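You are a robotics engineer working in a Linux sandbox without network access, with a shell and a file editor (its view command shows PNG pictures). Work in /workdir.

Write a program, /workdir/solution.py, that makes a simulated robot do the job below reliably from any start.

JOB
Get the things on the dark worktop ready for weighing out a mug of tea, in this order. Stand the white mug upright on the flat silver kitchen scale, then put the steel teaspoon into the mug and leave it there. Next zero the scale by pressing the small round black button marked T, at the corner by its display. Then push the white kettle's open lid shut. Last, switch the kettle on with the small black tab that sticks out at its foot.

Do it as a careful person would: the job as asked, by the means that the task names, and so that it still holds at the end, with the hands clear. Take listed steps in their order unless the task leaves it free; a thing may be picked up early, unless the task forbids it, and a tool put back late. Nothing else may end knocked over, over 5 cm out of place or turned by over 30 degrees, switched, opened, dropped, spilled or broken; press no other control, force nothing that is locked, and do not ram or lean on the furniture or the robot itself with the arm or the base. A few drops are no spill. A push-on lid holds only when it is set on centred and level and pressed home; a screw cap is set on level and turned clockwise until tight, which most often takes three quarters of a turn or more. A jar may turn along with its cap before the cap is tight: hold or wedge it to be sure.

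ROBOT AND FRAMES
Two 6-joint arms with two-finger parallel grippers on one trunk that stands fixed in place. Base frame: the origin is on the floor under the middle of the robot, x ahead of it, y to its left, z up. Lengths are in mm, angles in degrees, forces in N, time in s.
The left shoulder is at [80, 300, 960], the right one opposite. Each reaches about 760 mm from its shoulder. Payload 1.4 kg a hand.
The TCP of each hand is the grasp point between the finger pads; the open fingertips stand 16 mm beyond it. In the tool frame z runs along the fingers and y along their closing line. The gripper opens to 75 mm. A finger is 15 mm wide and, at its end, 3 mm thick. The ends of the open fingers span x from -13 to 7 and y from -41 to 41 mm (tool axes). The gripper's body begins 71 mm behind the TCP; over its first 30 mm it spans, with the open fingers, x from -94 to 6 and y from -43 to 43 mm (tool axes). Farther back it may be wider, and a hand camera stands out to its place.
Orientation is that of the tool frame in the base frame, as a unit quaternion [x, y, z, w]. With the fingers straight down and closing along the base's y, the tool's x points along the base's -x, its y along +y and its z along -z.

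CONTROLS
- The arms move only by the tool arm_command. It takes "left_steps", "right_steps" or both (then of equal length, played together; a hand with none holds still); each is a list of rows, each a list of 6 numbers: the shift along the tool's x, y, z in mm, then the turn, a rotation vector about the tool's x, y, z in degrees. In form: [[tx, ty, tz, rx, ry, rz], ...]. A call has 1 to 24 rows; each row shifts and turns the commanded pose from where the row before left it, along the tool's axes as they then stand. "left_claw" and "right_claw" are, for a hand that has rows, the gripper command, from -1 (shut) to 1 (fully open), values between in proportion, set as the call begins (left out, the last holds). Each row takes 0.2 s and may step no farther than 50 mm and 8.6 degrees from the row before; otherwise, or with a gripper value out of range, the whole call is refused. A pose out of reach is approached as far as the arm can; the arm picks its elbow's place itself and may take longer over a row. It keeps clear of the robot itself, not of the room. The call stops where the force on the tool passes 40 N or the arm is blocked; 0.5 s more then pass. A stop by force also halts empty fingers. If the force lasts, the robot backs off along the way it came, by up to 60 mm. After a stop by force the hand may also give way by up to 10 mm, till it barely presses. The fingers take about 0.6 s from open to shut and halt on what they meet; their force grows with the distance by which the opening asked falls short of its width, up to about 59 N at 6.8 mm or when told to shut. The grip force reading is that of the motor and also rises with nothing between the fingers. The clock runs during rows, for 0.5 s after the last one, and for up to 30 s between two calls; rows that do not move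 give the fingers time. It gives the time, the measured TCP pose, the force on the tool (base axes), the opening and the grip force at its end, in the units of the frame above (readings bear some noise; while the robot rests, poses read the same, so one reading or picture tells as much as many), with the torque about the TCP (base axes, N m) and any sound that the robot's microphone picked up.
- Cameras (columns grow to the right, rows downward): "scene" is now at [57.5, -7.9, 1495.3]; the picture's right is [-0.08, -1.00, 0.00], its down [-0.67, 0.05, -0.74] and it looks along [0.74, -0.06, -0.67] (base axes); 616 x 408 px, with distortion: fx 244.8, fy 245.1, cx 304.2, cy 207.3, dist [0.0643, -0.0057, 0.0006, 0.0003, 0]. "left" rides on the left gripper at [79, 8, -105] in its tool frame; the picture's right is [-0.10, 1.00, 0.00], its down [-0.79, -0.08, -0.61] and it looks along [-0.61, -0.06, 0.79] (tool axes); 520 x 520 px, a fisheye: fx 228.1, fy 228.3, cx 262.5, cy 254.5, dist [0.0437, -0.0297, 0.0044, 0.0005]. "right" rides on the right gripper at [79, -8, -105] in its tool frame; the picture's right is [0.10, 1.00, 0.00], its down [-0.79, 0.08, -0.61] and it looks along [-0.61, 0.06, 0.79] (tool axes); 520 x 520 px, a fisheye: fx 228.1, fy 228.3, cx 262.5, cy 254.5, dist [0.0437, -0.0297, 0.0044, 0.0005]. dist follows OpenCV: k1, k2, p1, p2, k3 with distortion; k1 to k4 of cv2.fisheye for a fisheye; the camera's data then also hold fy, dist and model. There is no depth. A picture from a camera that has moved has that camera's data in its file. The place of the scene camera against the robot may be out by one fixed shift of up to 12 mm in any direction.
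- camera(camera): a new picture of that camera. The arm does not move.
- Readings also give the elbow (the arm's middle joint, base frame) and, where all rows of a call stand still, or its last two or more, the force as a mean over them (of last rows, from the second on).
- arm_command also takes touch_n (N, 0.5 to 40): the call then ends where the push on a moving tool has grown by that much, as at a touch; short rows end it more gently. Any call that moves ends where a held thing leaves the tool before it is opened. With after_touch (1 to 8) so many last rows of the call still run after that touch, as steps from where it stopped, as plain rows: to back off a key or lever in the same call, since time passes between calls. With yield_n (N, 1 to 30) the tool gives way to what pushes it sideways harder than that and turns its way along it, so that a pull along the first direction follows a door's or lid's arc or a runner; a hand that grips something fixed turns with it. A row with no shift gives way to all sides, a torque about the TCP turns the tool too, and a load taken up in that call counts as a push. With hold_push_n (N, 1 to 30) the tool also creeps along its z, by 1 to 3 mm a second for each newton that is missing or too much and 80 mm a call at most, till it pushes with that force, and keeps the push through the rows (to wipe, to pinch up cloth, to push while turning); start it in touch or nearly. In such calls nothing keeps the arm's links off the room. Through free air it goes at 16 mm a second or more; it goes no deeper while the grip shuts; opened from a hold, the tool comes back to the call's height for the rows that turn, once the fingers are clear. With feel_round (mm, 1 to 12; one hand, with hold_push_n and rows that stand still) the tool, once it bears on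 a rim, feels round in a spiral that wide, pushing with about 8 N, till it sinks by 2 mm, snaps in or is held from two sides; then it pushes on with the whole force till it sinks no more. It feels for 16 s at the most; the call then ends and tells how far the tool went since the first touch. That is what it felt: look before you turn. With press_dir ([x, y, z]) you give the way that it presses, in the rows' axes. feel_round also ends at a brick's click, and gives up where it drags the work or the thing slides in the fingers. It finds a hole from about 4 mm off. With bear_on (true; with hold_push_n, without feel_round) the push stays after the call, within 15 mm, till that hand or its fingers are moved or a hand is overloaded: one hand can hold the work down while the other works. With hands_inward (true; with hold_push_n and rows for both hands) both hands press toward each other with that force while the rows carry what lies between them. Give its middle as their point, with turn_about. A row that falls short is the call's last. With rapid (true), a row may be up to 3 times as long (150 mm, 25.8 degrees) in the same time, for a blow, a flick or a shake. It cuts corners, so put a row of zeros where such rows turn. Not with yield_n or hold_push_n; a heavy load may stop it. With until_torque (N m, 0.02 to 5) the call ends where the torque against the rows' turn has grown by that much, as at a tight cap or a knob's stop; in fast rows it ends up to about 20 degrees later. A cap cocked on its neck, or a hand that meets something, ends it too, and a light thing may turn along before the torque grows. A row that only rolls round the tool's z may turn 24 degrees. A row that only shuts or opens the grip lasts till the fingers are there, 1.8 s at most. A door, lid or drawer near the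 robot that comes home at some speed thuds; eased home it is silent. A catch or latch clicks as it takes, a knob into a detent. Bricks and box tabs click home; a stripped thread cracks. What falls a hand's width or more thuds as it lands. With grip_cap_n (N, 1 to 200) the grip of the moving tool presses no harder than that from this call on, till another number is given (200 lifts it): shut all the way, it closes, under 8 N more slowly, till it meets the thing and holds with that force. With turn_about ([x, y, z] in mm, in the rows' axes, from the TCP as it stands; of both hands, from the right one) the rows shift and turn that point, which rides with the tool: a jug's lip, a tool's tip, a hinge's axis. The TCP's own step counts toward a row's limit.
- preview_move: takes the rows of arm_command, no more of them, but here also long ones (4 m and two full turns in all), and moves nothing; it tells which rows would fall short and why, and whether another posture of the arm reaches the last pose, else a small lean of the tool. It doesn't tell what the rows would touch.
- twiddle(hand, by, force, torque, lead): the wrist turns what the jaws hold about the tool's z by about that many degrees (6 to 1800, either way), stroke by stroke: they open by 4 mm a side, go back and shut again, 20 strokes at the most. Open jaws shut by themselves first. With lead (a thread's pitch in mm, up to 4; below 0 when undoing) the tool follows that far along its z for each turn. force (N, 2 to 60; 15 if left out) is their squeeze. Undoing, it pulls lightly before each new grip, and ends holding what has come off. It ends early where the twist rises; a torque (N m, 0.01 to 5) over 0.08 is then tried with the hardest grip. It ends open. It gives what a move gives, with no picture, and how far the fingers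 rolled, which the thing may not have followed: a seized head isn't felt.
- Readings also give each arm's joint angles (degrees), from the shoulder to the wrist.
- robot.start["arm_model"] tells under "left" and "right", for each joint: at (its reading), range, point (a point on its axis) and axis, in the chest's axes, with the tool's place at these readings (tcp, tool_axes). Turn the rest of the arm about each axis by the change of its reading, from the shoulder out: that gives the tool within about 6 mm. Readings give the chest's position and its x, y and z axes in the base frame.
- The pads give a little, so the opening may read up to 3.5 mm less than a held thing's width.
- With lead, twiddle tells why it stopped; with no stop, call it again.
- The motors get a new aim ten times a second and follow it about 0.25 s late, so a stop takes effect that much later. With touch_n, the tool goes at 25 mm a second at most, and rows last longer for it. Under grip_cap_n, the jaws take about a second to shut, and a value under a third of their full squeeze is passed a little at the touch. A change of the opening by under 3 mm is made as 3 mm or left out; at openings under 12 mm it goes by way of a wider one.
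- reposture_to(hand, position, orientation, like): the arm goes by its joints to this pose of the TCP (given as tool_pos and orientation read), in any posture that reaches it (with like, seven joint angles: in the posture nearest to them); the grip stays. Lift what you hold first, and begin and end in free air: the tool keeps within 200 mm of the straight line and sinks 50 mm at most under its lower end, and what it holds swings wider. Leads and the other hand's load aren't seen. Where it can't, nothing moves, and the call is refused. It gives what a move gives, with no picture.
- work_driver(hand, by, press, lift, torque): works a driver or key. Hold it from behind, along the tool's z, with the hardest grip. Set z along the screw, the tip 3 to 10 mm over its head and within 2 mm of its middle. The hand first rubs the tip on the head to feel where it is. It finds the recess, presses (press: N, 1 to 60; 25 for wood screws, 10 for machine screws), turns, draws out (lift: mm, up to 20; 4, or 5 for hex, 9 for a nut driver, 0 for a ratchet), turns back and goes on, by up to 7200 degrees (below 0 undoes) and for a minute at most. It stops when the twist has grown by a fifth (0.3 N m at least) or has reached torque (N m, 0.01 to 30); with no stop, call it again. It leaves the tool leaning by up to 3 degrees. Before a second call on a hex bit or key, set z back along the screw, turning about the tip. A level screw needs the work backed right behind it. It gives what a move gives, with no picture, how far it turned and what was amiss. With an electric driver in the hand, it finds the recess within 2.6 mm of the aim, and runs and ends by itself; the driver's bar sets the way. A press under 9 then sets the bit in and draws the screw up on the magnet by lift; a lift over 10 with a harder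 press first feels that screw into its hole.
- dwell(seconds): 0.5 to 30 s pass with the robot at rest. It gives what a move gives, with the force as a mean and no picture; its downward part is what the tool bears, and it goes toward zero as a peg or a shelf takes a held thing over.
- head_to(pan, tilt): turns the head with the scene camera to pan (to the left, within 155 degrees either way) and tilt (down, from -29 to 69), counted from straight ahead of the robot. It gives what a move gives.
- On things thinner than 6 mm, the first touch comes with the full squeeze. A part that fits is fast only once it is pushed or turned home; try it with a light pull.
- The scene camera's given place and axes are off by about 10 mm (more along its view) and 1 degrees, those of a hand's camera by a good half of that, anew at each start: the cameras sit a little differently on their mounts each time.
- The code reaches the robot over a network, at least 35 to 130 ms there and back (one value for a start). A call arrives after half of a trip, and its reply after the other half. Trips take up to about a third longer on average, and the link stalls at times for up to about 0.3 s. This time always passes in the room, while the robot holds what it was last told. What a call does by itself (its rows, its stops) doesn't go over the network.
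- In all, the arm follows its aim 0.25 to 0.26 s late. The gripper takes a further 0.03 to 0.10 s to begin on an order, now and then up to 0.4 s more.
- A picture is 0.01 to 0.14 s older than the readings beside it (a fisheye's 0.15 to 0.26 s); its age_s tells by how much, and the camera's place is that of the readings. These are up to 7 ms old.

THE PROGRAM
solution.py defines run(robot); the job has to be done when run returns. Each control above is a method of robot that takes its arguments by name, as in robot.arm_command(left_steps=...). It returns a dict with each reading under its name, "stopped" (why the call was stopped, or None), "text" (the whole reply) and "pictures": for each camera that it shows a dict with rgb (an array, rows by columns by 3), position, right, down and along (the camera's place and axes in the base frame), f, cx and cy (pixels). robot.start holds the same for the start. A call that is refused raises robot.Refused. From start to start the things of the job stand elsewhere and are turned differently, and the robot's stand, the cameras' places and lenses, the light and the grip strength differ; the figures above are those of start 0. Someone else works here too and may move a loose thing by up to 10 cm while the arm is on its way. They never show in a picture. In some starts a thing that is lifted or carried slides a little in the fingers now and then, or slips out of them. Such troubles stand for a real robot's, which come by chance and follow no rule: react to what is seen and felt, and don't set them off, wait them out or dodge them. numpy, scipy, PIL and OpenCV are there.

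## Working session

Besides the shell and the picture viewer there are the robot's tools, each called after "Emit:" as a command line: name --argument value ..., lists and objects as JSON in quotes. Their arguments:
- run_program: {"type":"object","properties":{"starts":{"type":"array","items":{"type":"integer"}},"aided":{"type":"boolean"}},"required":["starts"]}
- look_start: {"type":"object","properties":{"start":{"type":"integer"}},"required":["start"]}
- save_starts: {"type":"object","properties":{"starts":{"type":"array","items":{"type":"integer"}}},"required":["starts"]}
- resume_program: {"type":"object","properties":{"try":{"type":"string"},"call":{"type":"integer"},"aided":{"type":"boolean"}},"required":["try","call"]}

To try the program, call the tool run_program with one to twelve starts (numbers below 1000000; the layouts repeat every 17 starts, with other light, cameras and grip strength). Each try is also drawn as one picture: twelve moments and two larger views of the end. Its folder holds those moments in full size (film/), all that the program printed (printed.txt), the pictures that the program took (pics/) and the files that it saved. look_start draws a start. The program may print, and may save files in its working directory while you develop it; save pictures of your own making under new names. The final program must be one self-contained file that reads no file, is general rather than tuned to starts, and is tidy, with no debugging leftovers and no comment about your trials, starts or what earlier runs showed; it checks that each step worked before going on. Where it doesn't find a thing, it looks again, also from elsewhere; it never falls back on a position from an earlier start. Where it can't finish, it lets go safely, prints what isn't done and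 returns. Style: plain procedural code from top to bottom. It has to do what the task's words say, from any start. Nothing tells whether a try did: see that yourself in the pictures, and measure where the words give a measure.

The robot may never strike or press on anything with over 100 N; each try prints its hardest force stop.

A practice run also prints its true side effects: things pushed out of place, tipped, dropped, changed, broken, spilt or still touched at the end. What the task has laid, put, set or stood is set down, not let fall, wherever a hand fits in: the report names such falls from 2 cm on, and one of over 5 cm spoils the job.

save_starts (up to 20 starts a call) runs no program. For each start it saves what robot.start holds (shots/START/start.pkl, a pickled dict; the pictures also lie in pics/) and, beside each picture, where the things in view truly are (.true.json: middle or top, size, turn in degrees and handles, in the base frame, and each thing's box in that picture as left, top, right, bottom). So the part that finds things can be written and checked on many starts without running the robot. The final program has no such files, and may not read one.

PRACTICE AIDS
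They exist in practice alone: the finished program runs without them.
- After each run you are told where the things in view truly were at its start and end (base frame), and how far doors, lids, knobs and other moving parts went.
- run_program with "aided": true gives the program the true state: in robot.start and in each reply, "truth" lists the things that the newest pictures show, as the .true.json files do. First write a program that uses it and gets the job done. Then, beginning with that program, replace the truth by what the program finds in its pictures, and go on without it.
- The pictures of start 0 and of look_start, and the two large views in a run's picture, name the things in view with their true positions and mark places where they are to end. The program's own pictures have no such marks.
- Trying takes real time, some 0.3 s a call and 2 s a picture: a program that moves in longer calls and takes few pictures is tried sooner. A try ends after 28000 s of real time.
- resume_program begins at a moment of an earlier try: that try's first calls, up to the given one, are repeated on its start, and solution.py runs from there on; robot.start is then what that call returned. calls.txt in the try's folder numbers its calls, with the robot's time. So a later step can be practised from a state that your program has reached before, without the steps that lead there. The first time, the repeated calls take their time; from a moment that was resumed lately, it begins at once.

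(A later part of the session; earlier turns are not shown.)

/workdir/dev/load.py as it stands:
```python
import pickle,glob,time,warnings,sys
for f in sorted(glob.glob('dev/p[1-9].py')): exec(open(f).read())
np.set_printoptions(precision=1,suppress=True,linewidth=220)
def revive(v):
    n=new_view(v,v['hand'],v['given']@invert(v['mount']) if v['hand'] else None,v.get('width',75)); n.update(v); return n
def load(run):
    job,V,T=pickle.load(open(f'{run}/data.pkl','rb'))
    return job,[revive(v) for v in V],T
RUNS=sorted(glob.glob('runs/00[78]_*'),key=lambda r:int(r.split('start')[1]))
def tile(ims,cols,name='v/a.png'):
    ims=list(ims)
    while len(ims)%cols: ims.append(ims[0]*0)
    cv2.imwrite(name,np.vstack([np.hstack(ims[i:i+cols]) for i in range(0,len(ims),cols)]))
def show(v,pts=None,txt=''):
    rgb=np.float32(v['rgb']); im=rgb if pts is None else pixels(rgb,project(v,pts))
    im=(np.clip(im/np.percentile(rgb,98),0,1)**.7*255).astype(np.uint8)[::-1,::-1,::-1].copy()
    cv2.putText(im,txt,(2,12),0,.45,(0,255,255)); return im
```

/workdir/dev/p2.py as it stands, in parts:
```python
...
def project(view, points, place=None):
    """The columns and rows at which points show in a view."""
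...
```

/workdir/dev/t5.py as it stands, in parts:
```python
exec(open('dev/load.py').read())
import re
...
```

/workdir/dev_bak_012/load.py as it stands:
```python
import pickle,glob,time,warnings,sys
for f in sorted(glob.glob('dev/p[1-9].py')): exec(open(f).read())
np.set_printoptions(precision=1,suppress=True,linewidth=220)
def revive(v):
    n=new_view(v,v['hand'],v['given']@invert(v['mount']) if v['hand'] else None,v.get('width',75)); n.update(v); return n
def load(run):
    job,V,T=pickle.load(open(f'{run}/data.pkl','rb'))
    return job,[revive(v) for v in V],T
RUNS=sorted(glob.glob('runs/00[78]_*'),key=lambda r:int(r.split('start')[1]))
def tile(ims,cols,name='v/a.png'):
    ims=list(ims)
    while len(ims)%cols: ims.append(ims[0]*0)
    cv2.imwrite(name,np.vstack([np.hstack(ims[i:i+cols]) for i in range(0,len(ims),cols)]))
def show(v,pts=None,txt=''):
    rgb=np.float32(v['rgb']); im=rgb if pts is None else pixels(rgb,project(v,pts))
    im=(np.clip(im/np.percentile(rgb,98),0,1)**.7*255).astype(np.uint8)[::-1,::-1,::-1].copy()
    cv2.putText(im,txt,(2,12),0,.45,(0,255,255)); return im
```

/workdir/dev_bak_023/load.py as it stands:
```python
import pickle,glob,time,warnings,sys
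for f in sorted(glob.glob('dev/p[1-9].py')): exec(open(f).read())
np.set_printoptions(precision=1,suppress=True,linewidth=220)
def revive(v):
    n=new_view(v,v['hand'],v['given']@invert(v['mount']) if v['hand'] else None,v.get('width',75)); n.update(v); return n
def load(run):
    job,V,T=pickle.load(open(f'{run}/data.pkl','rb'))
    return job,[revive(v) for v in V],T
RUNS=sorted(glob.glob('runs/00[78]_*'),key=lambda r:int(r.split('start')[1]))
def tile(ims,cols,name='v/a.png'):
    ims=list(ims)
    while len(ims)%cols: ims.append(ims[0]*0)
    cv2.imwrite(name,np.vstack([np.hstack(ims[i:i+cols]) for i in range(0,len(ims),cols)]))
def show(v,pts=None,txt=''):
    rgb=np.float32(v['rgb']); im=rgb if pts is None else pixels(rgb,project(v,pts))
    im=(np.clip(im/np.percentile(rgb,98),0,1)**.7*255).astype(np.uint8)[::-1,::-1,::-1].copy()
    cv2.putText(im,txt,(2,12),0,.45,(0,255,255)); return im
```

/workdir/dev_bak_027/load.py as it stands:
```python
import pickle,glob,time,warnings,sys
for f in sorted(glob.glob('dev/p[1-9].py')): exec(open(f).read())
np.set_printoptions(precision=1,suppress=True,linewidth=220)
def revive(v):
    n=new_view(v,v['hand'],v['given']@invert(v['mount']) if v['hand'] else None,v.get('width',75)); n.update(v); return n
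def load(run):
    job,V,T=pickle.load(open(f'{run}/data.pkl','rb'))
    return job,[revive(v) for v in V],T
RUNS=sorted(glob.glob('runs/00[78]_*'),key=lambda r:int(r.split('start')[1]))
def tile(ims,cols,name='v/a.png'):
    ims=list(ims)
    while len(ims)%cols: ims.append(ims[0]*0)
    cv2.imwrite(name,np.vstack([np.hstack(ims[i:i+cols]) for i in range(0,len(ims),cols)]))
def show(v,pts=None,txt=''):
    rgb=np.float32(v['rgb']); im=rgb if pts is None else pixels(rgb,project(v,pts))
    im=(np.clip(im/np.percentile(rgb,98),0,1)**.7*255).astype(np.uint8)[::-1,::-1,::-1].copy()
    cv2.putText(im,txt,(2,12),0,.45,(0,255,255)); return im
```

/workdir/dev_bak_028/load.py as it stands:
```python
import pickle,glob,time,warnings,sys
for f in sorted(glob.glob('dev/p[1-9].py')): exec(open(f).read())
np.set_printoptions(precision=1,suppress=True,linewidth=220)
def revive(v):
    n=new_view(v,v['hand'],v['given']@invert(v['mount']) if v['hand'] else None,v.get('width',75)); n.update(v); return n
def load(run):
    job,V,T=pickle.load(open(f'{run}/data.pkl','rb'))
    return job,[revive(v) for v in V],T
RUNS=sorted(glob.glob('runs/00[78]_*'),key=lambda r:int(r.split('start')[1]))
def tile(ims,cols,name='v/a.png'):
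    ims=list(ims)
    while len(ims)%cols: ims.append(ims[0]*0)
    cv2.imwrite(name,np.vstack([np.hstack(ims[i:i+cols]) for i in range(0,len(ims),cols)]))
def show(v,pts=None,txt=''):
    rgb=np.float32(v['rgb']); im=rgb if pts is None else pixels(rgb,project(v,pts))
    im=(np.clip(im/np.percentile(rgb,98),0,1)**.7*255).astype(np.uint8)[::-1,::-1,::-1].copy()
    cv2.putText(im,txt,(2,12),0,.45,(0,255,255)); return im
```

Emit:
run_program --starts '[121,122,123,124,125,126,140,143,157,160]'

```text
start 121: the program ran to its end; ended at 448 s after 206 calls; force stops 0; side effects: none; picture: runs/028_start121/film.png
truly, at the start (base frame, mm): mug middle [513.0, -378.0, 957.0], turned 23.0 degrees; kitchen scale pan top [587.0, 42.0, 928.0], turned 180.0 degrees; teaspoon middle [553.0, -229.0, 917.0], turned 98.0 degrees; tea mug top [497.0, -385.0, 917.0], turned 23.0 degrees; kitchen scale tare button middle [532.0, 146.0, 929.0], slid to -0.0 (shut 0.0, open 2.0); kettle lid middle [713.0, -305.0, 1182.0], turned to 82.0 degrees (shut 0.0, open 82.0); kettle switch middle [615.0, -307.0, 948.0], turned to 0.0 degrees (shut 0.0, open 14.0); kitchen scale middle [587.0, 60.0, 919.0], turned 180.0 degrees
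truly, at the end (base frame, mm): mug middle [597.0, 50.0, 975.0], turned 54.0 degrees; kitchen scale pan top [588.0, 42.0, 928.0], turned 180.0 degrees; teaspoon middle [598.0, 49.0, 998.0], turned -128.0 degrees; tea mug top [586.0, 35.0, 935.0], turned 54.0 degrees; kitchen scale tare button middle [533.0, 146.0, 929.0], slid to -0.0 (shut 0.0, open 2.0); kettle lid middle [713.0, -255.0, 1125.0], turned to -0.0 degrees (shut 0.0, open 82.0); kettle switch middle [617.0, -307.0, 939.0], turned to 14.0 degrees (shut 0.0, open 14.0); dial middle [700.0, -480.0, 958.0], turned to 0.0 degrees (shut 0.0, open 355.0); kitchen timer middle [700.0, -480.0, 927.0], turned -90.0 degrees
truly, parts that move: kitchen scale tare button slides from 0 (shut) to 2 (open) mm: -0 at the start, -0 to 2 on the way, -0 at the end; kettle lid turns from 0 (shut) to 82 (open) degrees: 82 at the start, -0 to 82 on the way, -0 at the end; kettle switch turns from 0 (shut) to 14 (open) degrees: 0 at the start, 0 to 14 on the way, 14 at the end; dial turns from 0 (shut) to 355 (open) degrees: 0 at the start, 0 to 0 on the way, 0 at the end; top sink counter drawer slides from 0 (shut) to 475 (open) mm: 0 at the start, 0 to 0 on the way, 0 at the end; second sink counter drawer slides from 0 (shut) to 475 (open) mm: 0 at the start, 0 to 0 on the way, 0 at the end

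start 122: the program ran to its end; ended at 647 s after 305 calls; force stops 0; side effects: none; picture: runs/028_start122/film.png
truly, at the start (base frame, mm): mug middle [551.0, -305.0, 957.0], turned -143.0 degrees; kitchen scale pan top [637.0, 192.0, 928.0], turned 180.0 degrees; teaspoon middle [568.0, -94.0, 917.0], turned -173.0 degrees; tea mug top [565.0, -294.0, 917.0], turned -143.0 degrees; kitchen scale tare button middle [582.0, 296.0, 929.0], slid to -0.0 (shut 0.0, open 2.0); kettle lid middle [763.0, -155.0, 1182.0], turned to 82.0 degrees (shut 0.0, open 82.0); kettle switch middle [665.0, -157.0, 948.0], turned to 0.0 degrees (shut 0.0, open 14.0); kitchen scale middle [637.0, 210.0, 919.0], turned 180.0 degrees
truly, at the end (base frame, mm): mug middle [633.0, 202.0, 975.0], turned -177.0 degrees; kitchen scale pan top [638.0, 192.0, 928.0], turned 180.0 degrees; teaspoon middle [661.0, 186.0, 999.0], turned 98.0 degrees; tea mug top [651.0, 203.0, 935.0], turned -177.0 degrees; kitchen scale tare button middle [583.0, 296.0, 929.0], slid to -0.0 (shut 0.0, open 2.0); kettle lid middle [763.0, -105.0, 1125.0], turned to -0.0 degrees (shut 0.0, open 82.0); kettle switch middle [667.0, -157.0, 939.0], turned to 14.0 degrees (shut 0.0, open 14.0); kitchen scale middle [638.0, 210.0, 919.0], turned 180.0 degrees
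truly, parts that move: kitchen scale tare button slides from 0 (shut) to 2 (open) mm: -0 at the start, -0 to 2 on the way, -0 at the end; kettle lid turns from 0 (shut) to 82 (open) degrees: 82 at the start, -0 to 82 on the way, -0 at the end; kettle switch turns from 0 (shut) to 14 (open) degrees: 0 at the start, 0 to 14 on the way, 14 at the end; top sink counter drawer slides from 0 (shut) to 475 (open) mm: 0 at the start, 0 to 0 on the way, 0 at the end; dial turns from 0 (shut) to 355 (open) degrees: 0 at the start, 0 to 0 on the way, 0 at the end; second sink counter drawer slides from 0 (shut) to 475 (open) mm: 0 at the start, 0 to 0 on the way, 0 at the end

start 123: the program ran to its end; ended at 586 s after 261 calls; force stops 0; side effects: none; picture: runs/028_start123/film.png
truly, at the start (base frame, mm): mug middle [554.0, -186.0, 957.0], turned -5.0 degrees; kitchen scale pan top [637.0, 192.0, 928.0], turned 180.0 degrees; teaspoon middle [640.0, -45.0, 917.0], turned 90.0 degrees; kitchen scale tare button middle [582.0, 296.0, 929.0], slid to -0.0 (shut 0.0, open 2.0); kettle lid middle [763.0, -155.0, 1182.0], turned to 82.0 degrees (shut 0.0, open 82.0); kettle switch middle [665.0, -157.0, 948.0], turned to 0.0 degrees (shut 0.0, open 14.0); kitchen scale middle [637.0, 210.0, 919.0], turned 180.0 degrees; kitchen timer middle [750.0, -330.0, 927.0], turned -90.0 degrees; dial middle [750.0, -330.0, 958.0], turned to 0.0 degrees (shut 0.0, open 355.0); top sink counter drawer middle [719.0, -89.0, 787.0], slid to 0.0 (shut 0.0, open 475.0); kettle base middle [762.0, -102.0, 921.0], turned -90.0 degrees; kettle middle [762.0, -133.0, 1024.0], turned -90.0 degrees
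truly, at the end (base frame, mm): mug middle [660.0, 184.0, 975.0], turned -28.0 degrees; kitchen scale pan top [638.0, 192.0, 928.0], turned -180.0 degrees; teaspoon middle [664.0, 191.0, 998.0], turned -161.0 degrees; tea mug top [644.0, 192.0, 935.0], turned -28.0 degrees; kitchen scale tare button middle [582.0, 296.0, 929.0], slid to -0.0 (shut 0.0, open 2.0); kettle lid middle [763.0, -105.0, 1125.0], turned to -0.0 degrees (shut 0.0, open 82.0); kettle switch middle [667.0, -157.0, 939.0], turned to 14.0 degrees (shut 0.0, open 14.0)
truly, parts that move: kitchen scale tare button slides from 0 (shut) to 2 (open) mm: -0 at the start, -0 to 1.9 on the way, -0 at the end; kettle lid turns from 0 (shut) to 82 (open) degrees: 82 at the start, -0 to 82 on the way, -0 at the end; kettle switch turns from 0 (shut) to 14 (open) degrees: 0 at the start, 0 to 14 on the way, 14 at the end; dial turns from 0 (shut) to 355 (open) degrees: 0 at the start, 0 to 0 on the way, 0 at the end; top sink counter drawer slides from 0 (shut) to 475 (open) mm: 0 at the start, 0 to 0 on the way, 0 at the end; second sink counter drawer slides from 0 (shut) to 475 (open) mm: 0 at the start, 0 to 0 on the way, 0 at the end

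start 124: the program ran to its end; ended at 546 s after 241 calls; force stops 0; side effects: none; picture: runs/028_start124/film.png
truly, at the start (base frame, mm): mug middle [532.0, -211.0, 957.0], turned 65.0 degrees; kitchen scale pan top [637.0, 192.0, 928.0], turned 180.0 degrees; teaspoon middle [565.0, -27.0, 917.0], turned -19.0 degrees; kitchen scale tare button middle [582.0, 296.0, 929.0], slid to -0.0 (shut 0.0, open 2.0); kettle lid middle [763.0, -155.0, 1182.0], turned to 82.0 degrees (shut 0.0, open 82.0); kettle switch middle [665.0, -157.0, 948.0], turned to 0.0 degrees (shut 0.0, open 14.0); kitchen scale middle [637.0, 210.0, 919.0], turned 180.0 degrees; kitchen timer middle [750.0, -330.0, 927.0], turned -90.0 degrees; dial middle [750.0, -330.0, 958.0], turned to 0.0 degrees (shut 0.0, open 355.0)
truly, at the end (base frame, mm): mug middle [655.0, 193.0, 975.0], turned 6.0 degrees; kitchen scale pan top [638.0, 192.0, 928.0], turned 180.0 degrees; teaspoon middle [621.0, 178.0, 997.0], turned 37.0 degrees; tea mug top [638.0, 191.0, 935.0], turned 6.0 degrees; kitchen scale tare button middle [583.0, 296.0, 929.0], slid to -0.0 (shut 0.0, open 2.0); kettle lid middle [763.0, -105.0, 1125.0], turned to -0.0 degrees (shut 0.0, open 82.0); kettle switch middle [667.0, -157.0, 939.0], turned to 14.0 degrees (shut 0.0, open 14.0)
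truly, parts that move: kitchen scale tare button slides from 0 (shut) to 2 (open) mm: -0 at the start, -0 to 2 on the way, -0 at the end; kettle lid turns from 0 (shut) to 82 (open) degrees: 82 at the start, -0 to 82 on the way, -0 at the end; kettle switch turns from 0 (shut) to 14 (open) degrees: 0 at the start, 0 to 14 on the way, 14 at the end; dial turns from 0 (shut) to 355 (open) degrees: 0 at the start, 0 to 0 on the way, 0 at the end; top sink counter drawer slides from 0 (shut) to 475 (open) mm: 0 at the start, 0 to 0 on the way, 0 at the end; second sink counter drawer slides from 0 (shut) to 475 (open) mm: 0 at the start, 0 to 0 on the way, 0 at the end

start 125: the program ran to its end; ended at 495 s after 221 calls; force stops 0; side effects: none; picture: runs/028_start125/film.png
truly, at the start (base frame, mm): mug middle [559.0, -175.0, 957.0], turned -50.0 degrees; kitchen scale pan top [637.0, 192.0, 928.0], turned 180.0 degrees; teaspoon middle [579.0, 12.0, 917.0], turned -18.0 degrees; tea mug top [547.0, -161.0, 917.0], turned -50.0 degrees; kitchen scale tare button middle [582.0, 296.0, 929.0], slid to -0.0 (shut 0.0, open 2.0); kettle lid middle [763.0, -155.0, 1182.0], turned to 82.0 degrees (shut 0.0, open 82.0); kettle switch middle [665.0, -157.0, 948.0], turned to 0.0 degrees (shut 0.0, open 14.0); kitchen scale middle [637.0, 210.0, 919.0], turned 180.0 degrees; kitchen timer middle [750.0, -330.0, 927.0], turned -90.0 degrees; dial middle [750.0, -330.0, 958.0], turned to 0.0 degrees (shut 0.0, open 355.0); top sink counter drawer middle [719.0, -89.0, 787.0], slid to 0.0 (shut 0.0, open 475.0); kettle base middle [762.0, -102.0, 921.0], turned -90.0 degrees; kettle middle [762.0, -133.0, 1024.0], turned -90.0 degrees
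truly, at the end (base frame, mm): mug middle [658.0, 162.0, 975.0], turned -27.0 degrees; kitchen scale pan top [638.0, 192.0, 928.0], turned 180.0 degrees; teaspoon middle [625.0, 170.0, 994.0], turned 12.0 degrees; tea mug top [642.0, 170.0, 935.0], turned -27.0 degrees; kitchen scale tare button middle [583.0, 296.0, 929.0], slid to -0.0 (shut 0.0, open 2.0); kettle lid middle [763.0, -105.0, 1125.0], turned to -0.0 degrees (shut 0.0, open 82.0); kettle switch middle [667.0, -157.0, 939.0], turned to 14.0 degrees (shut 0.0, open 14.0)
truly, parts that move: kitchen scale tare button slides from 0 (shut) to 2 (open) mm: -0 at the start, -0 to 2 on the way, -0 at the end; kettle lid turns from 0 (shut) to 82 (open) degrees: 82 at the start, -0 to 82 on the way, -0 at the end; kettle switch turns from 0 (shut) to 14 (open) degrees: 0 at the start, 0 to 14 on the way, 14 at the end; dial turns from 0 (shut) to 355 (open) degrees: 0 at the start, 0 to 0 on the way, 0 at the end; top sink counter drawer slides from 0 (shut) to 475 (open) mm: 0 at the start, 0 to 0 on the way, 0 at the end; second sink counter drawer slides from 0 (shut) to 475 (open) mm: 0 at the start, 0 to 0 on the way, 0 at the end

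start 126: the program ran to its end; ended at 565 s after 258 calls; force stops 0; side effects: none; picture: runs/028_start126/film.png
truly, at the start (base frame, mm): mug middle [575.0, -159.0, 957.0], turned 68.0 degrees; kitchen scale pan top [637.0, 192.0, 928.0], turned 180.0 degrees; teaspoon middle [592.0, 14.0, 917.0], turned 103.0 degrees; tea mug top [568.0, -176.0, 917.0], turned 68.0 degrees; kitchen scale tare button middle [582.0, 296.0, 929.0], slid to -0.0 (shut 0.0, open 2.0); kettle lid middle [763.0, -155.0, 1182.0], turned to 82.0 degrees (shut 0.0, open 82.0); kettle switch middle [665.0, -157.0, 948.0], turned to 0.0 degrees (shut 0.0, open 14.0); kitchen scale middle [637.0, 210.0, 919.0], turned 180.0 degrees; kitchen timer middle [750.0, -330.0, 927.0], turned -90.0 degrees; dial middle [750.0, -330.0, 958.0], turned to 0.0 degrees (shut 0.0, open 355.0); top sink counter drawer middle [719.0, -89.0, 787.0], slid to 0.0 (shut 0.0, open 475.0); kettle base middle [762.0, -102.0, 921.0], turned -90.0 degrees; kettle middle [762.0, -133.0, 1024.0], turned -90.0 degrees
truly, at the end (base frame, mm): mug middle [660.0, 196.0, 975.0], turned 19.0 degrees; kitchen scale pan top [638.0, 192.0, 928.0], turned 180.0 degrees; teaspoon middle [661.0, 185.0, 998.0], turned -175.0 degrees; tea mug top [643.0, 191.0, 935.0], turned 19.0 degrees; kitchen scale tare button middle [583.0, 296.0, 929.0], slid to -0.0 (shut 0.0, open 2.0); kettle lid middle [763.0, -105.0, 1125.0], turned to -0.0 degrees (shut 0.0, open 82.0); kettle switch middle [667.0, -157.0, 939.0], turned to 14.0 degrees (shut 0.0, open 14.0)
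truly, parts that move: kitchen scale tare button slides from 0 (shut) to 2 (open) mm: -0 at the start, -0 to 2 on the way, -0 at the end; kettle lid turns from 0 (shut) to 82 (open) degrees: 82 at the start, -0 to 82 on the way, -0 at the end; kettle switch turns from 0 (shut) to 14 (open) degrees: 0 at the start, 0 to 14 on the way, 14 at the end; dial turns from 0 (shut) to 355 (open) degrees: 0 at the start, 0 to 0 on the way, 0 at the end; top sink counter drawer slides from 0 (shut) to 475 (open) mm: 0 at the start, 0 to 0 on the way, 0 at the end; second sink counter drawer slides from 0 (shut) to 475 (open) mm: 0 at the start, 0 to 0 on the way, 0 at the end

start 140: the program ran to its end; ended at 656 s after 297 calls; force stops 0; side effects: none; picture: runs/028_start140/film.png
truly, at the start (base frame, mm): mug middle [554.0, -186.0, 957.0], turned -5.0 degrees; kitchen scale pan top [637.0, 192.0, 928.0], turned 180.0 degrees; teaspoon middle [640.0, -45.0, 917.0], turned 90.0 degrees; kitchen scale tare button middle [582.0, 296.0, 929.0], slid to -0.0 (shut 0.0, open 2.0); kettle lid middle [763.0, -155.0, 1182.0], turned to 82.0 degrees (shut 0.0, open 82.0); kettle switch middle [665.0, -157.0, 948.0], turned to 0.0 degrees (shut 0.0, open 14.0); kitchen scale middle [637.0, 210.0, 919.0], turned 180.0 degrees; kitchen timer middle [750.0, -330.0, 927.0], turned -90.0 degrees; dial middle [750.0, -330.0, 958.0], turned to 0.0 degrees (shut 0.0, open 355.0); top sink counter drawer middle [719.0, -89.0, 787.0], slid to 0.0 (shut 0.0, open 475.0); kettle base middle [762.0, -102.0, 921.0], turned -90.0 degrees; kettle middle [762.0, -133.0, 1024.0], turned -90.0 degrees
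truly, at the end (base frame, mm): mug middle [664.0, 173.0, 975.0], turned -37.0 degrees; kitchen scale pan top [638.0, 192.0, 928.0], turned -180.0 degrees; teaspoon middle [670.0, 177.0, 1000.0], turned -179.0 degrees; tea mug top [650.0, 183.0, 935.0], turned -37.0 degrees; kitchen scale tare button middle [583.0, 296.0, 929.0], slid to -0.0 (shut 0.0, open 2.0); kettle lid middle [763.0, -105.0, 1125.0], turned to -0.0 degrees (shut 0.0, open 82.0); kettle switch middle [667.0, -157.0, 939.0], turned to 14.0 degrees (shut 0.0, open 14.0)
truly, parts that move: kitchen scale tare button slides from 0 (shut) to 2 (open) mm: -0 at the start, -0 to 1.9 on the way, -0 at the end; kettle lid turns from 0 (shut) to 82 (open) degrees: 82 at the start, -0 to 82 on the way, -0 at the end; kettle switch turns from 0 (shut) to 14 (open) degrees: 0 at the start, 0 to 14 on the way, 14 at the end; dial turns from 0 (shut) to 355 (open) degrees: 0 at the start, 0 to 0 on the way, 0 at the end; top sink counter drawer slides from 0 (shut) to 475 (open) mm: 0 at the start, 0 to 0 on the way, 0 at the end; second sink counter drawer slides from 0 (shut) to 475 (open) mm: 0 at the start, 0 to 0 on the way, 0 at the end

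start 143: the program ran to its end; ended at 573 s after 260 calls; force stops 0; side effects: none; picture: runs/028_start143/film.png
truly, at the start (base frame, mm): mug middle [575.0, -159.0, 957.0], turned 68.0 degrees; kitchen scale pan top [637.0, 192.0, 928.0], turned 180.0 degrees; teaspoon middle [592.0, 14.0, 917.0], turned 103.0 degrees; tea mug top [568.0, -176.0, 917.0], turned 68.0 degrees; kitchen scale tare button middle [582.0, 296.0, 929.0], slid to -0.0 (shut 0.0, open 2.0); kettle lid middle [763.0, -155.0, 1182.0], turned to 82.0 degrees (shut 0.0, open 82.0); kettle switch middle [665.0, -157.0, 948.0], turned to 0.0 degrees (shut 0.0, open 14.0); kitchen scale middle [637.0, 210.0, 919.0], turned 180.0 degrees; kitchen timer middle [750.0, -330.0, 927.0], turned -90.0 degrees; dial middle [750.0, -330.0, 958.0], turned to 0.0 degrees (shut 0.0, open 355.0); top sink counter drawer middle [719.0, -89.0, 787.0], slid to 0.0 (shut 0.0, open 475.0); kettle base middle [762.0, -102.0, 921.0], turned -90.0 degrees; kettle middle [762.0, -133.0, 1024.0], turned -90.0 degrees
truly, at the end (base frame, mm): mug middle [663.0, 192.0, 975.0], turned 15.0 degrees; kitchen scale pan top [638.0, 192.0, 928.0], turned 180.0 degrees; teaspoon middle [666.0, 183.0, 999.0], turned -175.0 degrees; tea mug top [646.0, 187.0, 935.0], turned 15.0 degrees; kitchen scale tare button middle [583.0, 296.0, 929.0], slid to -0.0 (shut 0.0, open 2.0); kettle lid middle [763.0, -105.0, 1125.0], turned to -0.0 degrees (shut 0.0, open 82.0); kettle switch middle [667.0, -157.0, 939.0], turned to 14.0 degrees (shut 0.0, open 14.0)
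truly, parts that move: kitchen scale tare button slides from 0 (shut) to 2 (open) mm: -0 at the start, -0 to 2 on the way, -0 at the end; kettle lid turns from 0 (shut) to 82 (open) degrees: 82 at the start, -0 to 82 on the way, -0 at the end; kettle switch turns from 0 (shut) to 14 (open) degrees: 0 at the start, 0 to 14 on the way, 14 at the end; dial turns from 0 (shut) to 355 (open) degrees: 0 at the start, 0 to 0 on the way, 0 at the end; top sink counter drawer slides from 0 (shut) to 475 (open) mm: 0 at the start, 0 to 0 on the way, 0 at the end; second sink counter drawer slides from 0 (shut) to 475 (open) mm: 0 at the start, 0 to 0 on the way, 0 at the end

start 157: the program ran to its end; ended at 575 s after 254 calls; force stops 0; side effects: none; picture: runs/028_start157/film.png
truly, at the start (base frame, mm): mug middle [554.0, -186.0, 957.0], turned -5.0 degrees; kitchen scale pan top [637.0, 192.0, 928.0], turned 180.0 degrees; teaspoon middle [640.0, -45.0, 917.0], turned 90.0 degrees; kitchen scale tare button middle [582.0, 296.0, 929.0], slid to -0.0 (shut 0.0, open 2.0); kettle lid middle [763.0, -155.0, 1182.0], turned to 82.0 degrees (shut 0.0, open 82.0); kettle switch middle [665.0, -157.0, 948.0], turned to 0.0 degrees (shut 0.0, open 14.0); kitchen scale middle [637.0, 210.0, 919.0], turned 180.0 degrees; kitchen timer middle [750.0, -330.0, 927.0], turned -90.0 degrees; dial middle [750.0, -330.0, 958.0], turned to 0.0 degrees (shut 0.0, open 355.0); top sink counter drawer middle [719.0, -89.0, 787.0], slid to 0.0 (shut 0.0, open 475.0); kettle base middle [762.0, -102.0, 921.0], turned -90.0 degrees; kettle middle [762.0, -133.0, 1024.0], turned -90.0 degrees
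truly, at the end (base frame, mm): mug middle [663.0, 188.0, 975.0], turned -18.0 degrees; kitchen scale pan top [638.0, 192.0, 928.0], turned 180.0 degrees; teaspoon middle [662.0, 188.0, 997.0], turned 179.0 degrees; tea mug top [646.0, 194.0, 935.0], turned -18.0 degrees; kitchen scale tare button middle [583.0, 296.0, 929.0], slid to -0.0 (shut 0.0, open 2.0); kettle lid middle [763.0, -105.0, 1125.0], turned to -0.0 degrees (shut 0.0, open 82.0); kettle switch middle [667.0, -157.0, 939.0], turned to 14.0 degrees (shut 0.0, open 14.0)
truly, parts that move: kitchen scale tare button slides from 0 (shut) to 2 (open) mm: -0 at the start, -0 to 2 on the way, -0 at the end; kettle lid turns from 0 (shut) to 82 (open) degrees: 82 at the start, -0 to 82 on the way, -0 at the end; kettle switch turns from 0 (shut) to 14 (open) degrees: 0 at the start, 0 to 14 on the way, 14 at the end; dial turns from 0 (shut) to 355 (open) degrees: 0 at the start, 0 to 0 on the way, 0 at the end; top sink counter drawer slides from 0 (shut) to 475 (open) mm: 0 at the start, 0 to 0 on the way, 0 at the end; second sink counter drawer slides from 0 (shut) to 475 (open) mm: 0 at the start, 0 to 0 on the way, 0 at the end

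start 160: the program ran to its end; ended at 567 s after 251 calls; force stops 0; side effects: none; picture: runs/028_start160/film.png
truly, at the start (base frame, mm): mug middle [575.0, -159.0, 957.0], turned 68.0 degrees; kitchen scale pan top [637.0, 192.0, 928.0], turned 180.0 degrees; teaspoon middle [592.0, 14.0, 917.0], turned 103.0 degrees; tea mug top [568.0, -176.0, 917.0], turned 68.0 degrees; kitchen scale tare button middle [582.0, 296.0, 929.0], slid to -0.0 (shut 0.0, open 2.0); kettle lid middle [763.0, -155.0, 1182.0], turned to 82.0 degrees (shut 0.0, open 82.0); kettle switch middle [665.0, -157.0, 948.0], turned to 0.0 degrees (shut 0.0, open 14.0); kitchen scale middle [637.0, 210.0, 919.0], turned 180.0 degrees; kitchen timer middle [750.0, -330.0, 927.0], turned -90.0 degrees; dial middle [750.0, -330.0, 958.0], turned to 0.0 degrees (shut 0.0, open 355.0); top sink counter drawer middle [719.0, -89.0, 787.0], slid to 0.0 (shut 0.0, open 475.0); kettle base middle [762.0, -102.0, 921.0], turned -90.0 degrees; kettle middle [762.0, -133.0, 1024.0], turned -90.0 degrees
truly, at the end (base frame, mm): mug middle [653.0, 195.0, 975.0], turned 20.0 degrees; kitchen scale pan top [638.0, 192.0, 928.0], turned -180.0 degrees; teaspoon middle [616.0, 192.0, 998.0], turned -20.0 degrees; tea mug top [636.0, 189.0, 935.0], turned 20.0 degrees; kitchen scale tare button middle [582.0, 296.0, 929.0], slid to -0.0 (shut 0.0, open 2.0); kettle lid middle [763.0, -105.0, 1125.0], turned to -0.0 degrees (shut 0.0, open 82.0); kettle switch middle [667.0, -157.0, 939.0], turned to 14.0 degrees (shut 0.0, open 14.0)
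truly, parts that move: kitchen scale tare button slides from 0 (shut) to 2 (open) mm: -0 at the start, -0 to 2 on the way, -0 at the end; kettle lid turns from 0 (shut) to 82 (open) degrees: 82 at the start, -0 to 82 on the way, -0 at the end; kettle switch turns from 0 (shut) to 14 (open) degrees: 0 at the start, 0 to 14 on the way, 14 at the end; dial turns from 0 (shut) to 355 (open) degrees: 0 at the start, 0 to 0 on the way, 0 at the end; top sink counter drawer slides from 0 (shut) to 475 (open) mm: 0 at the start, 0 to 0 on the way, 0 at the end; second sink counter drawer slides from 0 (shut) to 475 (open) mm: 0 at the start, 0 to 0 on the way, 0 at the end
```

```bash
cd /workdir && python3 dev/brief.py 'runs/028_*' | sed -E 's/<#[0-9]+ tip\[[^]]*\] heard: click>/clk/g'; grep -h -A0 '^ *= [01]\.[0-9][0-9]\[' runs/028_*/log.txt | awk '{print $2}' | cut -c1-4 | tr '\n' ' '; echo; grep -h ' W0 ' runs/028_*/log.txt | grep -v 'w0\.[0-4]' | sed -E 's/.* w([0-9.]+) g([0-9]+).*/\1/' | tr '\n' ' '
```

```text
028_start121 | mu rh 4.1 | mu lF 0.6 | sp rF 2.6 clk lid:T clk lid:F clk 
028_start122 | mu rh 3.8 GRASP-FAIL | mu rh 3.8 GRASP-FAIL | mu rh 3.8 GRASP-FAIL | mu rh 3.8 | mu lF 0.6 | sp rh 7.4 | sp lF 4.3 clk lid:T clk lid:F clk 
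028_start123 | mu rh 3.8 | mu lF 0.7 | sp rRAKE 7.4 | sp rh 6.8 | sp lF 4.2 clk lid:T clk lid:F clk 
028_start124 | mu rh 4.3 | mu lF 0.9 | sp lh 6.9 | sp rF 4.4 clk lid:T clk lid:F clk 
028_start125 | mu rh 3.8 | mu lF 1.0 | sp lh 6.6 NOTSEEN | sp rF 4.8 clk lid:T clk lid:F clk 
028_start126 | mu rh 4.0 | mu lF 1.0 | sp rRAKE 7.1 | sp rh 6.9 | sp lF 4.3 clk lid:T clk lid:F clk 
028_start140 | mu rh 3.6 | mu lF 0.7 | sp rRAKE 7.4 | sp rh 7.0 <#138 tip[546.6 -16.2 32.9] the held thing left the tool> | sp lF 4.5 <#170 tip[554.0 -21.9 43.0] the held thing left the tool> GRASP-FAIL | sp lF 6.7 clk lid:T clk lid:F clk 
028_start143 | mu rh 3.9 | mu lF 0.9 | sp rRAKE 7.1 | sp rh 6.6 | sp lF 4.1 clk lid:T clk lid:F clk 
028_start157 | mu rh 3.6 | mu lF 0.7 | sp rRAKE 7.4 | sp rh 6.9 | sp lF 4.2 clk lid:T clk lid:F clk 
028_start160 | mu rh 4.0 | mu lF 0.9 | sp rRAKE 7.1 | sp rh 6.6 <#138 tip[548.3 -27.0 13.8] the held thing left the tool> GRASP-FAIL | sp rF 6.7 clk lid:T clk lid:F clk 
1.57  1.64  1.76  1.78  1.61  1.33  1.43  1.46  1.49  1.37  1.53  1.60  1.69  1.66  1.86  1.09  1.58  1.42  1.60  1.24  1.49  1.44  1.45  1.14  1.36  1.09  1.56  1.68  1.53  1.25  1.51  1.39  1.66  1.21  1.60  1.72  1.52 
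8.3 8.3 1.8 9.6 7.4 7.0 6.5 1.9 8.4 7.5 6.6 1.2 10.1 8.3 6.4 6.4 8.2 7.9 6.8 8.3 9.0 6.4 1.9 8.8 8.8 6.3 6.3 1.8 8.6 8.7 6.3 1.6 9.0 8.2 6.2 2.0 7.8 8.6 6.2 1.9 
```

```bash
cd /workdir && grep -E 'plan_transfer|= right|= left|W0 |EXERT 3|miss.*|= False' runs/028_start122/log.txt | awk '/plan_transfer mug/{n++} n>=1 && n<=4' | grep -E 'plan_transfer|final=|W0 |w[0-9]\.[0-9] g[0-9][0-9]|w1[0-9]\.[0-9] g[0-9][0-9]|False' | cut -c1-140 | head -40
```

```text
  plan_transfer mug[566 -295 906 yaw -141]
  = right final=hop cost 3.8 goal [565 0 906 yaw -140] J[-1 14 99 14 20 -15] -> J[36 35 69 21 -9 7] (1.3s)
    #34 t87 r W0 tip[560.3 -257.2 73.6] F-1 lag[3 1 -0 -0 -0 0] w9.6 g57   
    #35 t88 r  tip[561.6 -257.2 75.0] F-2 lag[2 1 -2 -0 -0 0] w9.6 g58    EXERT 3.0
    #36 t91 r  tip[561.1 -257.3 100.9] F-5 lag[-0 1 10 -0 -1 0] w7.7 g57    miss[2 0 -11]
    #37 t93 r  tip[560.2 -256.9 110.0] F-4 lag[-0 1 10 -0 -1 0] w7.4 g57    miss[0 0 -1]
    #38 t96 r  tip[559.5 -257.2 80.8] F-1 lag[0 0 0 -0 -0 0] w7.4 g57    miss[-0 0 10]
  = False (0.1s)
  plan_transfer mug[571 -288 906 yaw -6]
  = right final=hop cost 3.8 goal [540 0 906 yaw 60] J[7 29 72 51 -37 49] -> J[31 36 64 36 -11 11] (1.2s)
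  = False (0.0s)
  plan_transfer mug[575 -285 906 yaw 6]
  = right final=hop cost 3.8 goal [540 0 906 yaw 60] J[5 26 78 41 -29 34] -> J[31 36 64 36 -11 11] (1.2s)
  = False (0.0s)
  plan_transfer mug[601 -292 906 yaw -168]
  = right final=hop cost 3.8 goal [565 0 906 yaw 160] J[-9 32 74 25 29 -23] -> J[35 35 68 29 -32 25] (1.3s)
    #101 t214 r W0 tip[627.8 -322.6 76.8] F-0 lag[3 1 -3 -0 0 -0] w7.4 g57   
    #102 t215 r  tip[629.2 -322.4 79.0] F0 lag[2 1 -6 -0 1 -0] w7.2 g57    EXERT 3.0
    #103 t218 r  tip[625.5 -321.9 110.8] F-6 lag[3 0 -4 -0 1 -0] w7.2 g57    miss[-1 0 -1]
    #105 t227 r  tip[572.8 -37.4 115.4] F0 lag[1 -0 -3 -0 0 -0] w7.2 g57    miss[-1 0 3]
    #108 t232 r  tip[577.8 -35.0 76.9] F3 lag[-3 -3 -9 -0 2 0] w7.2 g57    miss[4 3 5]
```

```bash
cd /workdir && for s in 140 160; do echo == $s; awk '/plan_transfer spoon/{n++} n>=2' runs/028_start$s/log.txt | awk '/zero_scale/{exit} {print}' | grep -E 'plan_transfer|final=|W0 |w[0-9]\.[0-9] g[0-9]|False|= [01]\.' | cut -c1-150; done
```

```text
== 140
  plan_transfer spoon[605 -50 911 yaw 62]
  = right final=hop cost 7.0 goal [565 0 911 yaw 40] J[17 48 56 41 30 -36] -> J[28 35 79 21 8 -8] (1.5s)
    #134 t306 r W0 tip[595.2 -69.9 1.6] F4 lag[1 -1 -10 -1 0 -0] w6.3 g35   
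    #135 t307 r  tip[597.1 -69.3 1.9] F2 lag[-1 -2 -10 -1 1 -0] w6.3 g36    EXERT 0.2
    #136 t310 r  tip[592.5 -73.6 30.2] F-2 lag[-0 -1 -2 -0 0 0] w5.9 g35    miss[-0 -1 -8]
    #137 t312 r  tip[593.7 -72.9 39.1] F-1 lag[-1 -0 -5 -0 1 0] w5.9 g36    miss[1 -0 2]
    #138 t316 r  tip[546.6 -16.2 32.9] F-1 lag[0 -0 -0 0 -0 0] w0.0 g0 stopped in row 14 (right hand): the held thing left the tool; the commanded pos
  #141 t319 r  tip[547.0 -19.1 31.3] F-0 lag[-0 0 0 0 0 0] w0.0 g0    EXERT 0.0
    = 1.45[566 -7 911 yaw 42] 0.70[662 -100 911 yaw 112] (8.4s)
  plan_transfer spoon[566 -7 911 yaw 42]
  = left final=final cost 4.5 goal [664 172 1018 yaw 150] J[-41 50 53 52 9 96] -> J[-4 31 79 -1 -31 10] (1.5s)
    #167 t383 l W0 tip[554.9 -22.8 7.2] F3 lag[2 2 -10 0 1 0] w6.3 g48   
    #168 t384 l  tip[559.2 -24.7 7.6] F0 lag[-2 4 -10 1 2 0] w6.3 g48    EXERT 0.2
    #169 t387 l  tip[550.4 -17.7 31.5] F-2 lag[1 0 0 -0 0 0] w6.3 g48    miss[-3 3 -11]
    #170 t389 l  tip[554.0 -21.9 43.0] F0 lag[0 -0 0 -0 -0 -0] w0.0 g0 stopped in row 4 (left hand): the held thing left the tool; the commanded pose 
  = False (0.1s)
  #171 t391 l  tip[554.0 -21.9 42.9] F-1 lag[-0 0 0 0 0 -0] w0.0 g0    EXERT 0.0
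    = 1.14[563 -18 911 yaw 53] 0.69[527 138 911 yaw 108] (7.9s)
    = 1.36[565 -19 911 yaw 50] (3.4s)
  plan_transfer spoon[565 -19 911 yaw 50]
  = left final=final cost 6.7 goal [664 172 1018 yaw 150] J[-40 48 57 49 3 109] -> J[-4 31 79 -1 -31 10] (1.6s)
    #206 t479 l W0 tip[559.0 -40.2 11.3] F3 lag[-2 2 -15 1 2 -0] w1.8 g31   
    #207 t480 l  tip[561.1 -41.7 12.0] F-1 lag[-4 4 -15 1 2 0] w1.8 g31    EXERT 0.2
    #208 t483 l  tip[550.1 -33.1 28.9] F-4 lag[-0 1 -2 -0 1 0] w1.8 g30    miss[-4 3 -13]
    #209 t484 l  tip[552.2 -35.1 37.0] F-2 lag[1 0 1 -0 -0 0] w1.8 g31    miss[-1 0 -3]
    #210 t486 l  tip[555.1 -36.2 40.4] F-0 lag[0 0 2 -0 -0 -0] w1.8 g31    miss[1 -0 -1]
    #211 t491 l  tip[558.5 -16.4 91.7] F0 lag[107 198 125 -60 16 50] w1.8 g31   
    #212 t495 l  tip[587.5 44.8 178.0] F-1 lag[77 133 40 -30 8 25] w1.8 g31   
    #213 t499 l  tip[665.1 173.9 224.6] F-4 lag[1 1 -3 -1 0 0] w1.8 g32    miss[-1 -1 3]
    #216 t502 l  tip[665.0 174.2 224.9] F-2 lag[3 1 -6 -0 0 0] w1.8 g31    miss[-1 -0 3]
    #217 t504 l  tip[666.1 174.2 225.2] F2 lag[3 1 -9 -1 1 0] w1.8 g31    miss[-0 -0 3]
    #218 t506 l  tip[667.0 175.6 219.1] F2 lag[2 -0 -6 -0 1 0] w1.8 g31    miss[1 1 -3]
    #219 t509 l  tip[670.0 175.5 159.4] F2 lag[-4 -0 -42 -0 -1 0] w1.8 g31   
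    #220 t512 l  tip[666.9 175.0 115.4] F0 lag[-0 0 2 -1 0 0] w1.8 g31    miss[2 -1 -8]
    #221 t514 l  tip[666.7 174.0 115.0] F-2 lag[-0 1 3 -0 -0 0] w1.8 g31    EXERT -0.0
  #222 t515 l  tip[666.9 174.6 115.4] F-1 lag[-0 1 2 -0 -0 0] w1.8 g31    EXERT 0.0
== 160
  plan_transfer spoon[558 -3 903 yaw 69]
  = right final=hop cost 6.6 goal [565 0 903 yaw 40] J[22 43 67 36 31 -36] -> J[28 36 81 19 8 -8] (1.5s)
    #136 t319 r W0 tip[553.8 -24.7 0.3] F2 lag[-4 1 -7 -0 1 -0] w6.2 g18   
    #137 t321 r  tip[554.3 -23.9 1.0] F0 lag[-5 0 -8 -1 1 0] w6.2 g17    EXERT 0.2
    #138 t323 r  tip[548.3 -27.0 13.8] F2 lag[-0 -0 -0 -0 -0 0] w1.6 g53 stopped in row 7 (right hand): the held thing left the tool; the commanded po
    #139 t325 r  tip[553.6 -24.1 4.0] F4 lag[-4 -2 -7 -1 1 -0] w1.9 g18    miss[4 2 7]
    #140 t327 r  tip[553.6 -24.1 3.8] F2 lag[-4 -2 -7 -1 1 -0] w1.9 g18    EXERT -0.0
  = False (0.1s)
  #141 t329 r  tip[553.6 -24.1 3.8] F4 lag[-4 -2 -7 -1 1 -0] w1.9 g18    EXERT 0.0
    = 1.52[556 0 903 yaw 89] 1.05[558 -46 903 yaw -87] (7.9s)
  plan_transfer spoon[556 0 903 yaw 89]
  = right final=final cost 6.7 goal [650 182 1011 yaw -0] J[25 45 60 51 -2 95] -> J[40 60 55 -35 -1 -8] (1.5s)
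    #165 t385 r W0 tip[559.3 -17.7 3.6] F1 lag[-1 -3 -7 -1 1 -0] w1.9 g18   
    #166 t387 r  tip[560.2 -16.9 3.8] F-0 lag[-2 -3 -7 -1 1 -0] w1.9 g17    EXERT 0.2
    #167 t390 r  tip[553.4 -21.4 34.8] F-2 lag[0 -1 -2 -1 1 -0] w1.9 g18    miss[-2 -2 -6]
    #168 t392 r  tip[554.3 -21.0 39.4] F-1 lag[1 -0 -1 -0 0 -0] w1.9 g18    miss[-1 -1 -0]
    #169 t397 r  tip[585.8 -4.5 100.4] F2 lag[37 178 116 -35 -71 40] w1.9 g18   
    #170 t401 r  tip[623.5 51.1 217.0] F-4 lag[8 125 1 -18 -35 20] w1.9 g18   
    #171 t406 r  tip[636.2 180.1 226.3] F2 lag[1 3 -4 -0 0 0] w1.9 g17    miss[-1 -3 4]
    #174 t409 r  tip[635.7 182.9 222.3] F-2 lag[1 2 -4 -1 0 0] w1.9 g17    miss[-1 0 -0]
    #175 t412 r  tip[639.3 184.8 176.0] F0 lag[6 1 -56 -1 0 -0] w1.9 g17   
    #176 t416 r  tip[642.9 186.6 137.1] F5 lag[2 -1 -17 -1 1 0] w1.9 g18    miss[-1 4 13]
    #177 t417 r  tip[642.9 186.6 136.9] F6 lag[2 -1 -17 -1 1 -0] w1.9 g18    EXERT -0.0
  #178 t419 r  tip[642.9 186.6 136.9] F5 lag[2 -1 -17 -1 1 -0] w1.9 g17    EXERT 0.0
```

```bash
cd /workdir && grep -n -E 'LOOK|search mug|= \[' runs/028_start122/log.txt | sed -n 8,34p | cut -c1-90; sed -n '/plan_transfer mug\[571/,/= False/p' runs/028_start122/log.txt | cut -c1-130; cat > dev/t2.py <<'EOF'
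exec(open('dev/load.py').read())
job,V,T=load('runs/028_start122')
ims=[]
for n in (8,9,10,12,13,14,16,17):
    v=V[n]; c=project(v,np.array([572,-288,job.top+45.])); 
    rgb=np.float32(v['rgb']); im=(np.clip(rgb/np.percentile(rgb,99),0,1)**.8*255).astype(np.uint8)
    im=cv2.getRectSubPix(im,(200,200),tuple(map(float,c)))[::-1,::-1,::-1]
    im=cv2.resize(im,None,fx=1.5,fy=1.5); cv2.putText(im,str(n),(2,12),0,.45,(0,255,255)); ims.append(im)
tile(ims,4)
EOF
python3 dev/t2.py
```

```text
29:  #30 LOOK 7 right drift[0.0 -1.2 -2.2 0.4 0.2 -0.2]
31:  = [564 -296 906 yaw -141] (0.1s)
48:  search mug near 563 -296 906
50:    #47 LOOK 8 right drift[0.4 -0.4 -1.9 -0.0 0.1 -0.0]
52:    #50 LOOK 9 right drift[1.7 0.0 -1.1 0.5 0.4 0.1]
54:    #53 LOOK 10 right drift[0.3 1.4 -2.6 -0.6 0.3 0.2]
55:  = [571 -288 906 yaw -6] (1.3s)
59:  #56 LOOK 11 right drift[0.7 1.4 -1.7 -0.8 0.2 0.1]
61:  = [570 -286 906 yaw -6] (0.1s)
72:  search mug near 569 -282 906
74:    #67 LOOK 12 right drift[0.1 2.1 -1.8 -0.1 0.2 0.1]
76:    #70 LOOK 13 right drift[2.3 0.2 -2.3 0.7 0.5 0.2]
78:    #73 LOOK 14 right drift[0.5 1.0 -2.1 -0.5 0.3 0.2]
79:  = [575 -285 906 yaw 6] (1.4s)
83:  #76 LOOK 15 right drift[0.2 3.6 -2.0 -0.7 0.2 0.3]
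85:  = [573 -284 906 yaw 6] (0.1s)
96:  search mug near 573 -287 906
98:    #87 LOOK 16 right drift[-0.2 2.1 -2.0 -0.1 0.1 0.2]
100:    #90 LOOK 17 right drift[2.3 0.2 -1.4 0.6 0.5 0.1]
102:    #93 LOOK 18 right drift[0.7 1.5 -2.1 -0.8 0.1 0.1]
103:  = [601 -292 906 yaw -168] (1.4s)
107:  #96 LOOK 19 right drift[1.5 0.6 -3.5 0.7 0.4 -0.1]
109:  = [599 -295 906 yaw -168] (0.1s)
122:    #107 LOOK 20 right drift[0.2 0.9 -4.9 -0.9 0.1 0.1]
131:  search mug near 570 3 906
135:    #119 LOOK 21 left drift[0.3 0.0 -2.9 0.4 0.2 -0.3]
137:    #122 LOOK 22 left drift[1.1 -1.8 -2.6 0.7 -0.0 -0.4]
  plan_transfer mug[571 -288 906 yaw -6]
  = right final=hop cost 3.8 goal [540 0 906 yaw 60] J[7 29 72 51 -37 49] -> J[31 36 64 36 -11 11] (1.2s)
  #54 t126 r  tip[519.4 -282.5 113.6] F2 lag[-2 2 3 1 -0 0] w74.9 g0    miss[2 -2 -3]
  #56 LOOK 11 right drift[0.7 1.4 -1.7 -0.8 0.2 0.1]
  seen_in_place 
  = [570 -286 906 yaw -6] (0.1s)
  grasp 
    #57 t130 r W46 tip[518.7 -281.7 111.7] F1 lag[-0 2 3 1 -1 0] w46.1 g0   
    #58 t131 r  tip[516.5 -278.1 113.7] F2 lag[-0 2 5 0 -1 0] w46.1 g0    miss[-0 1 -2]
    #59 t134 r  tip[545.1 -314.1 81.5] F1 lag[3 -1 -10 0 1 -0] w46.1 g0    miss[-3 3 15]
  = False (0.0s)
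```

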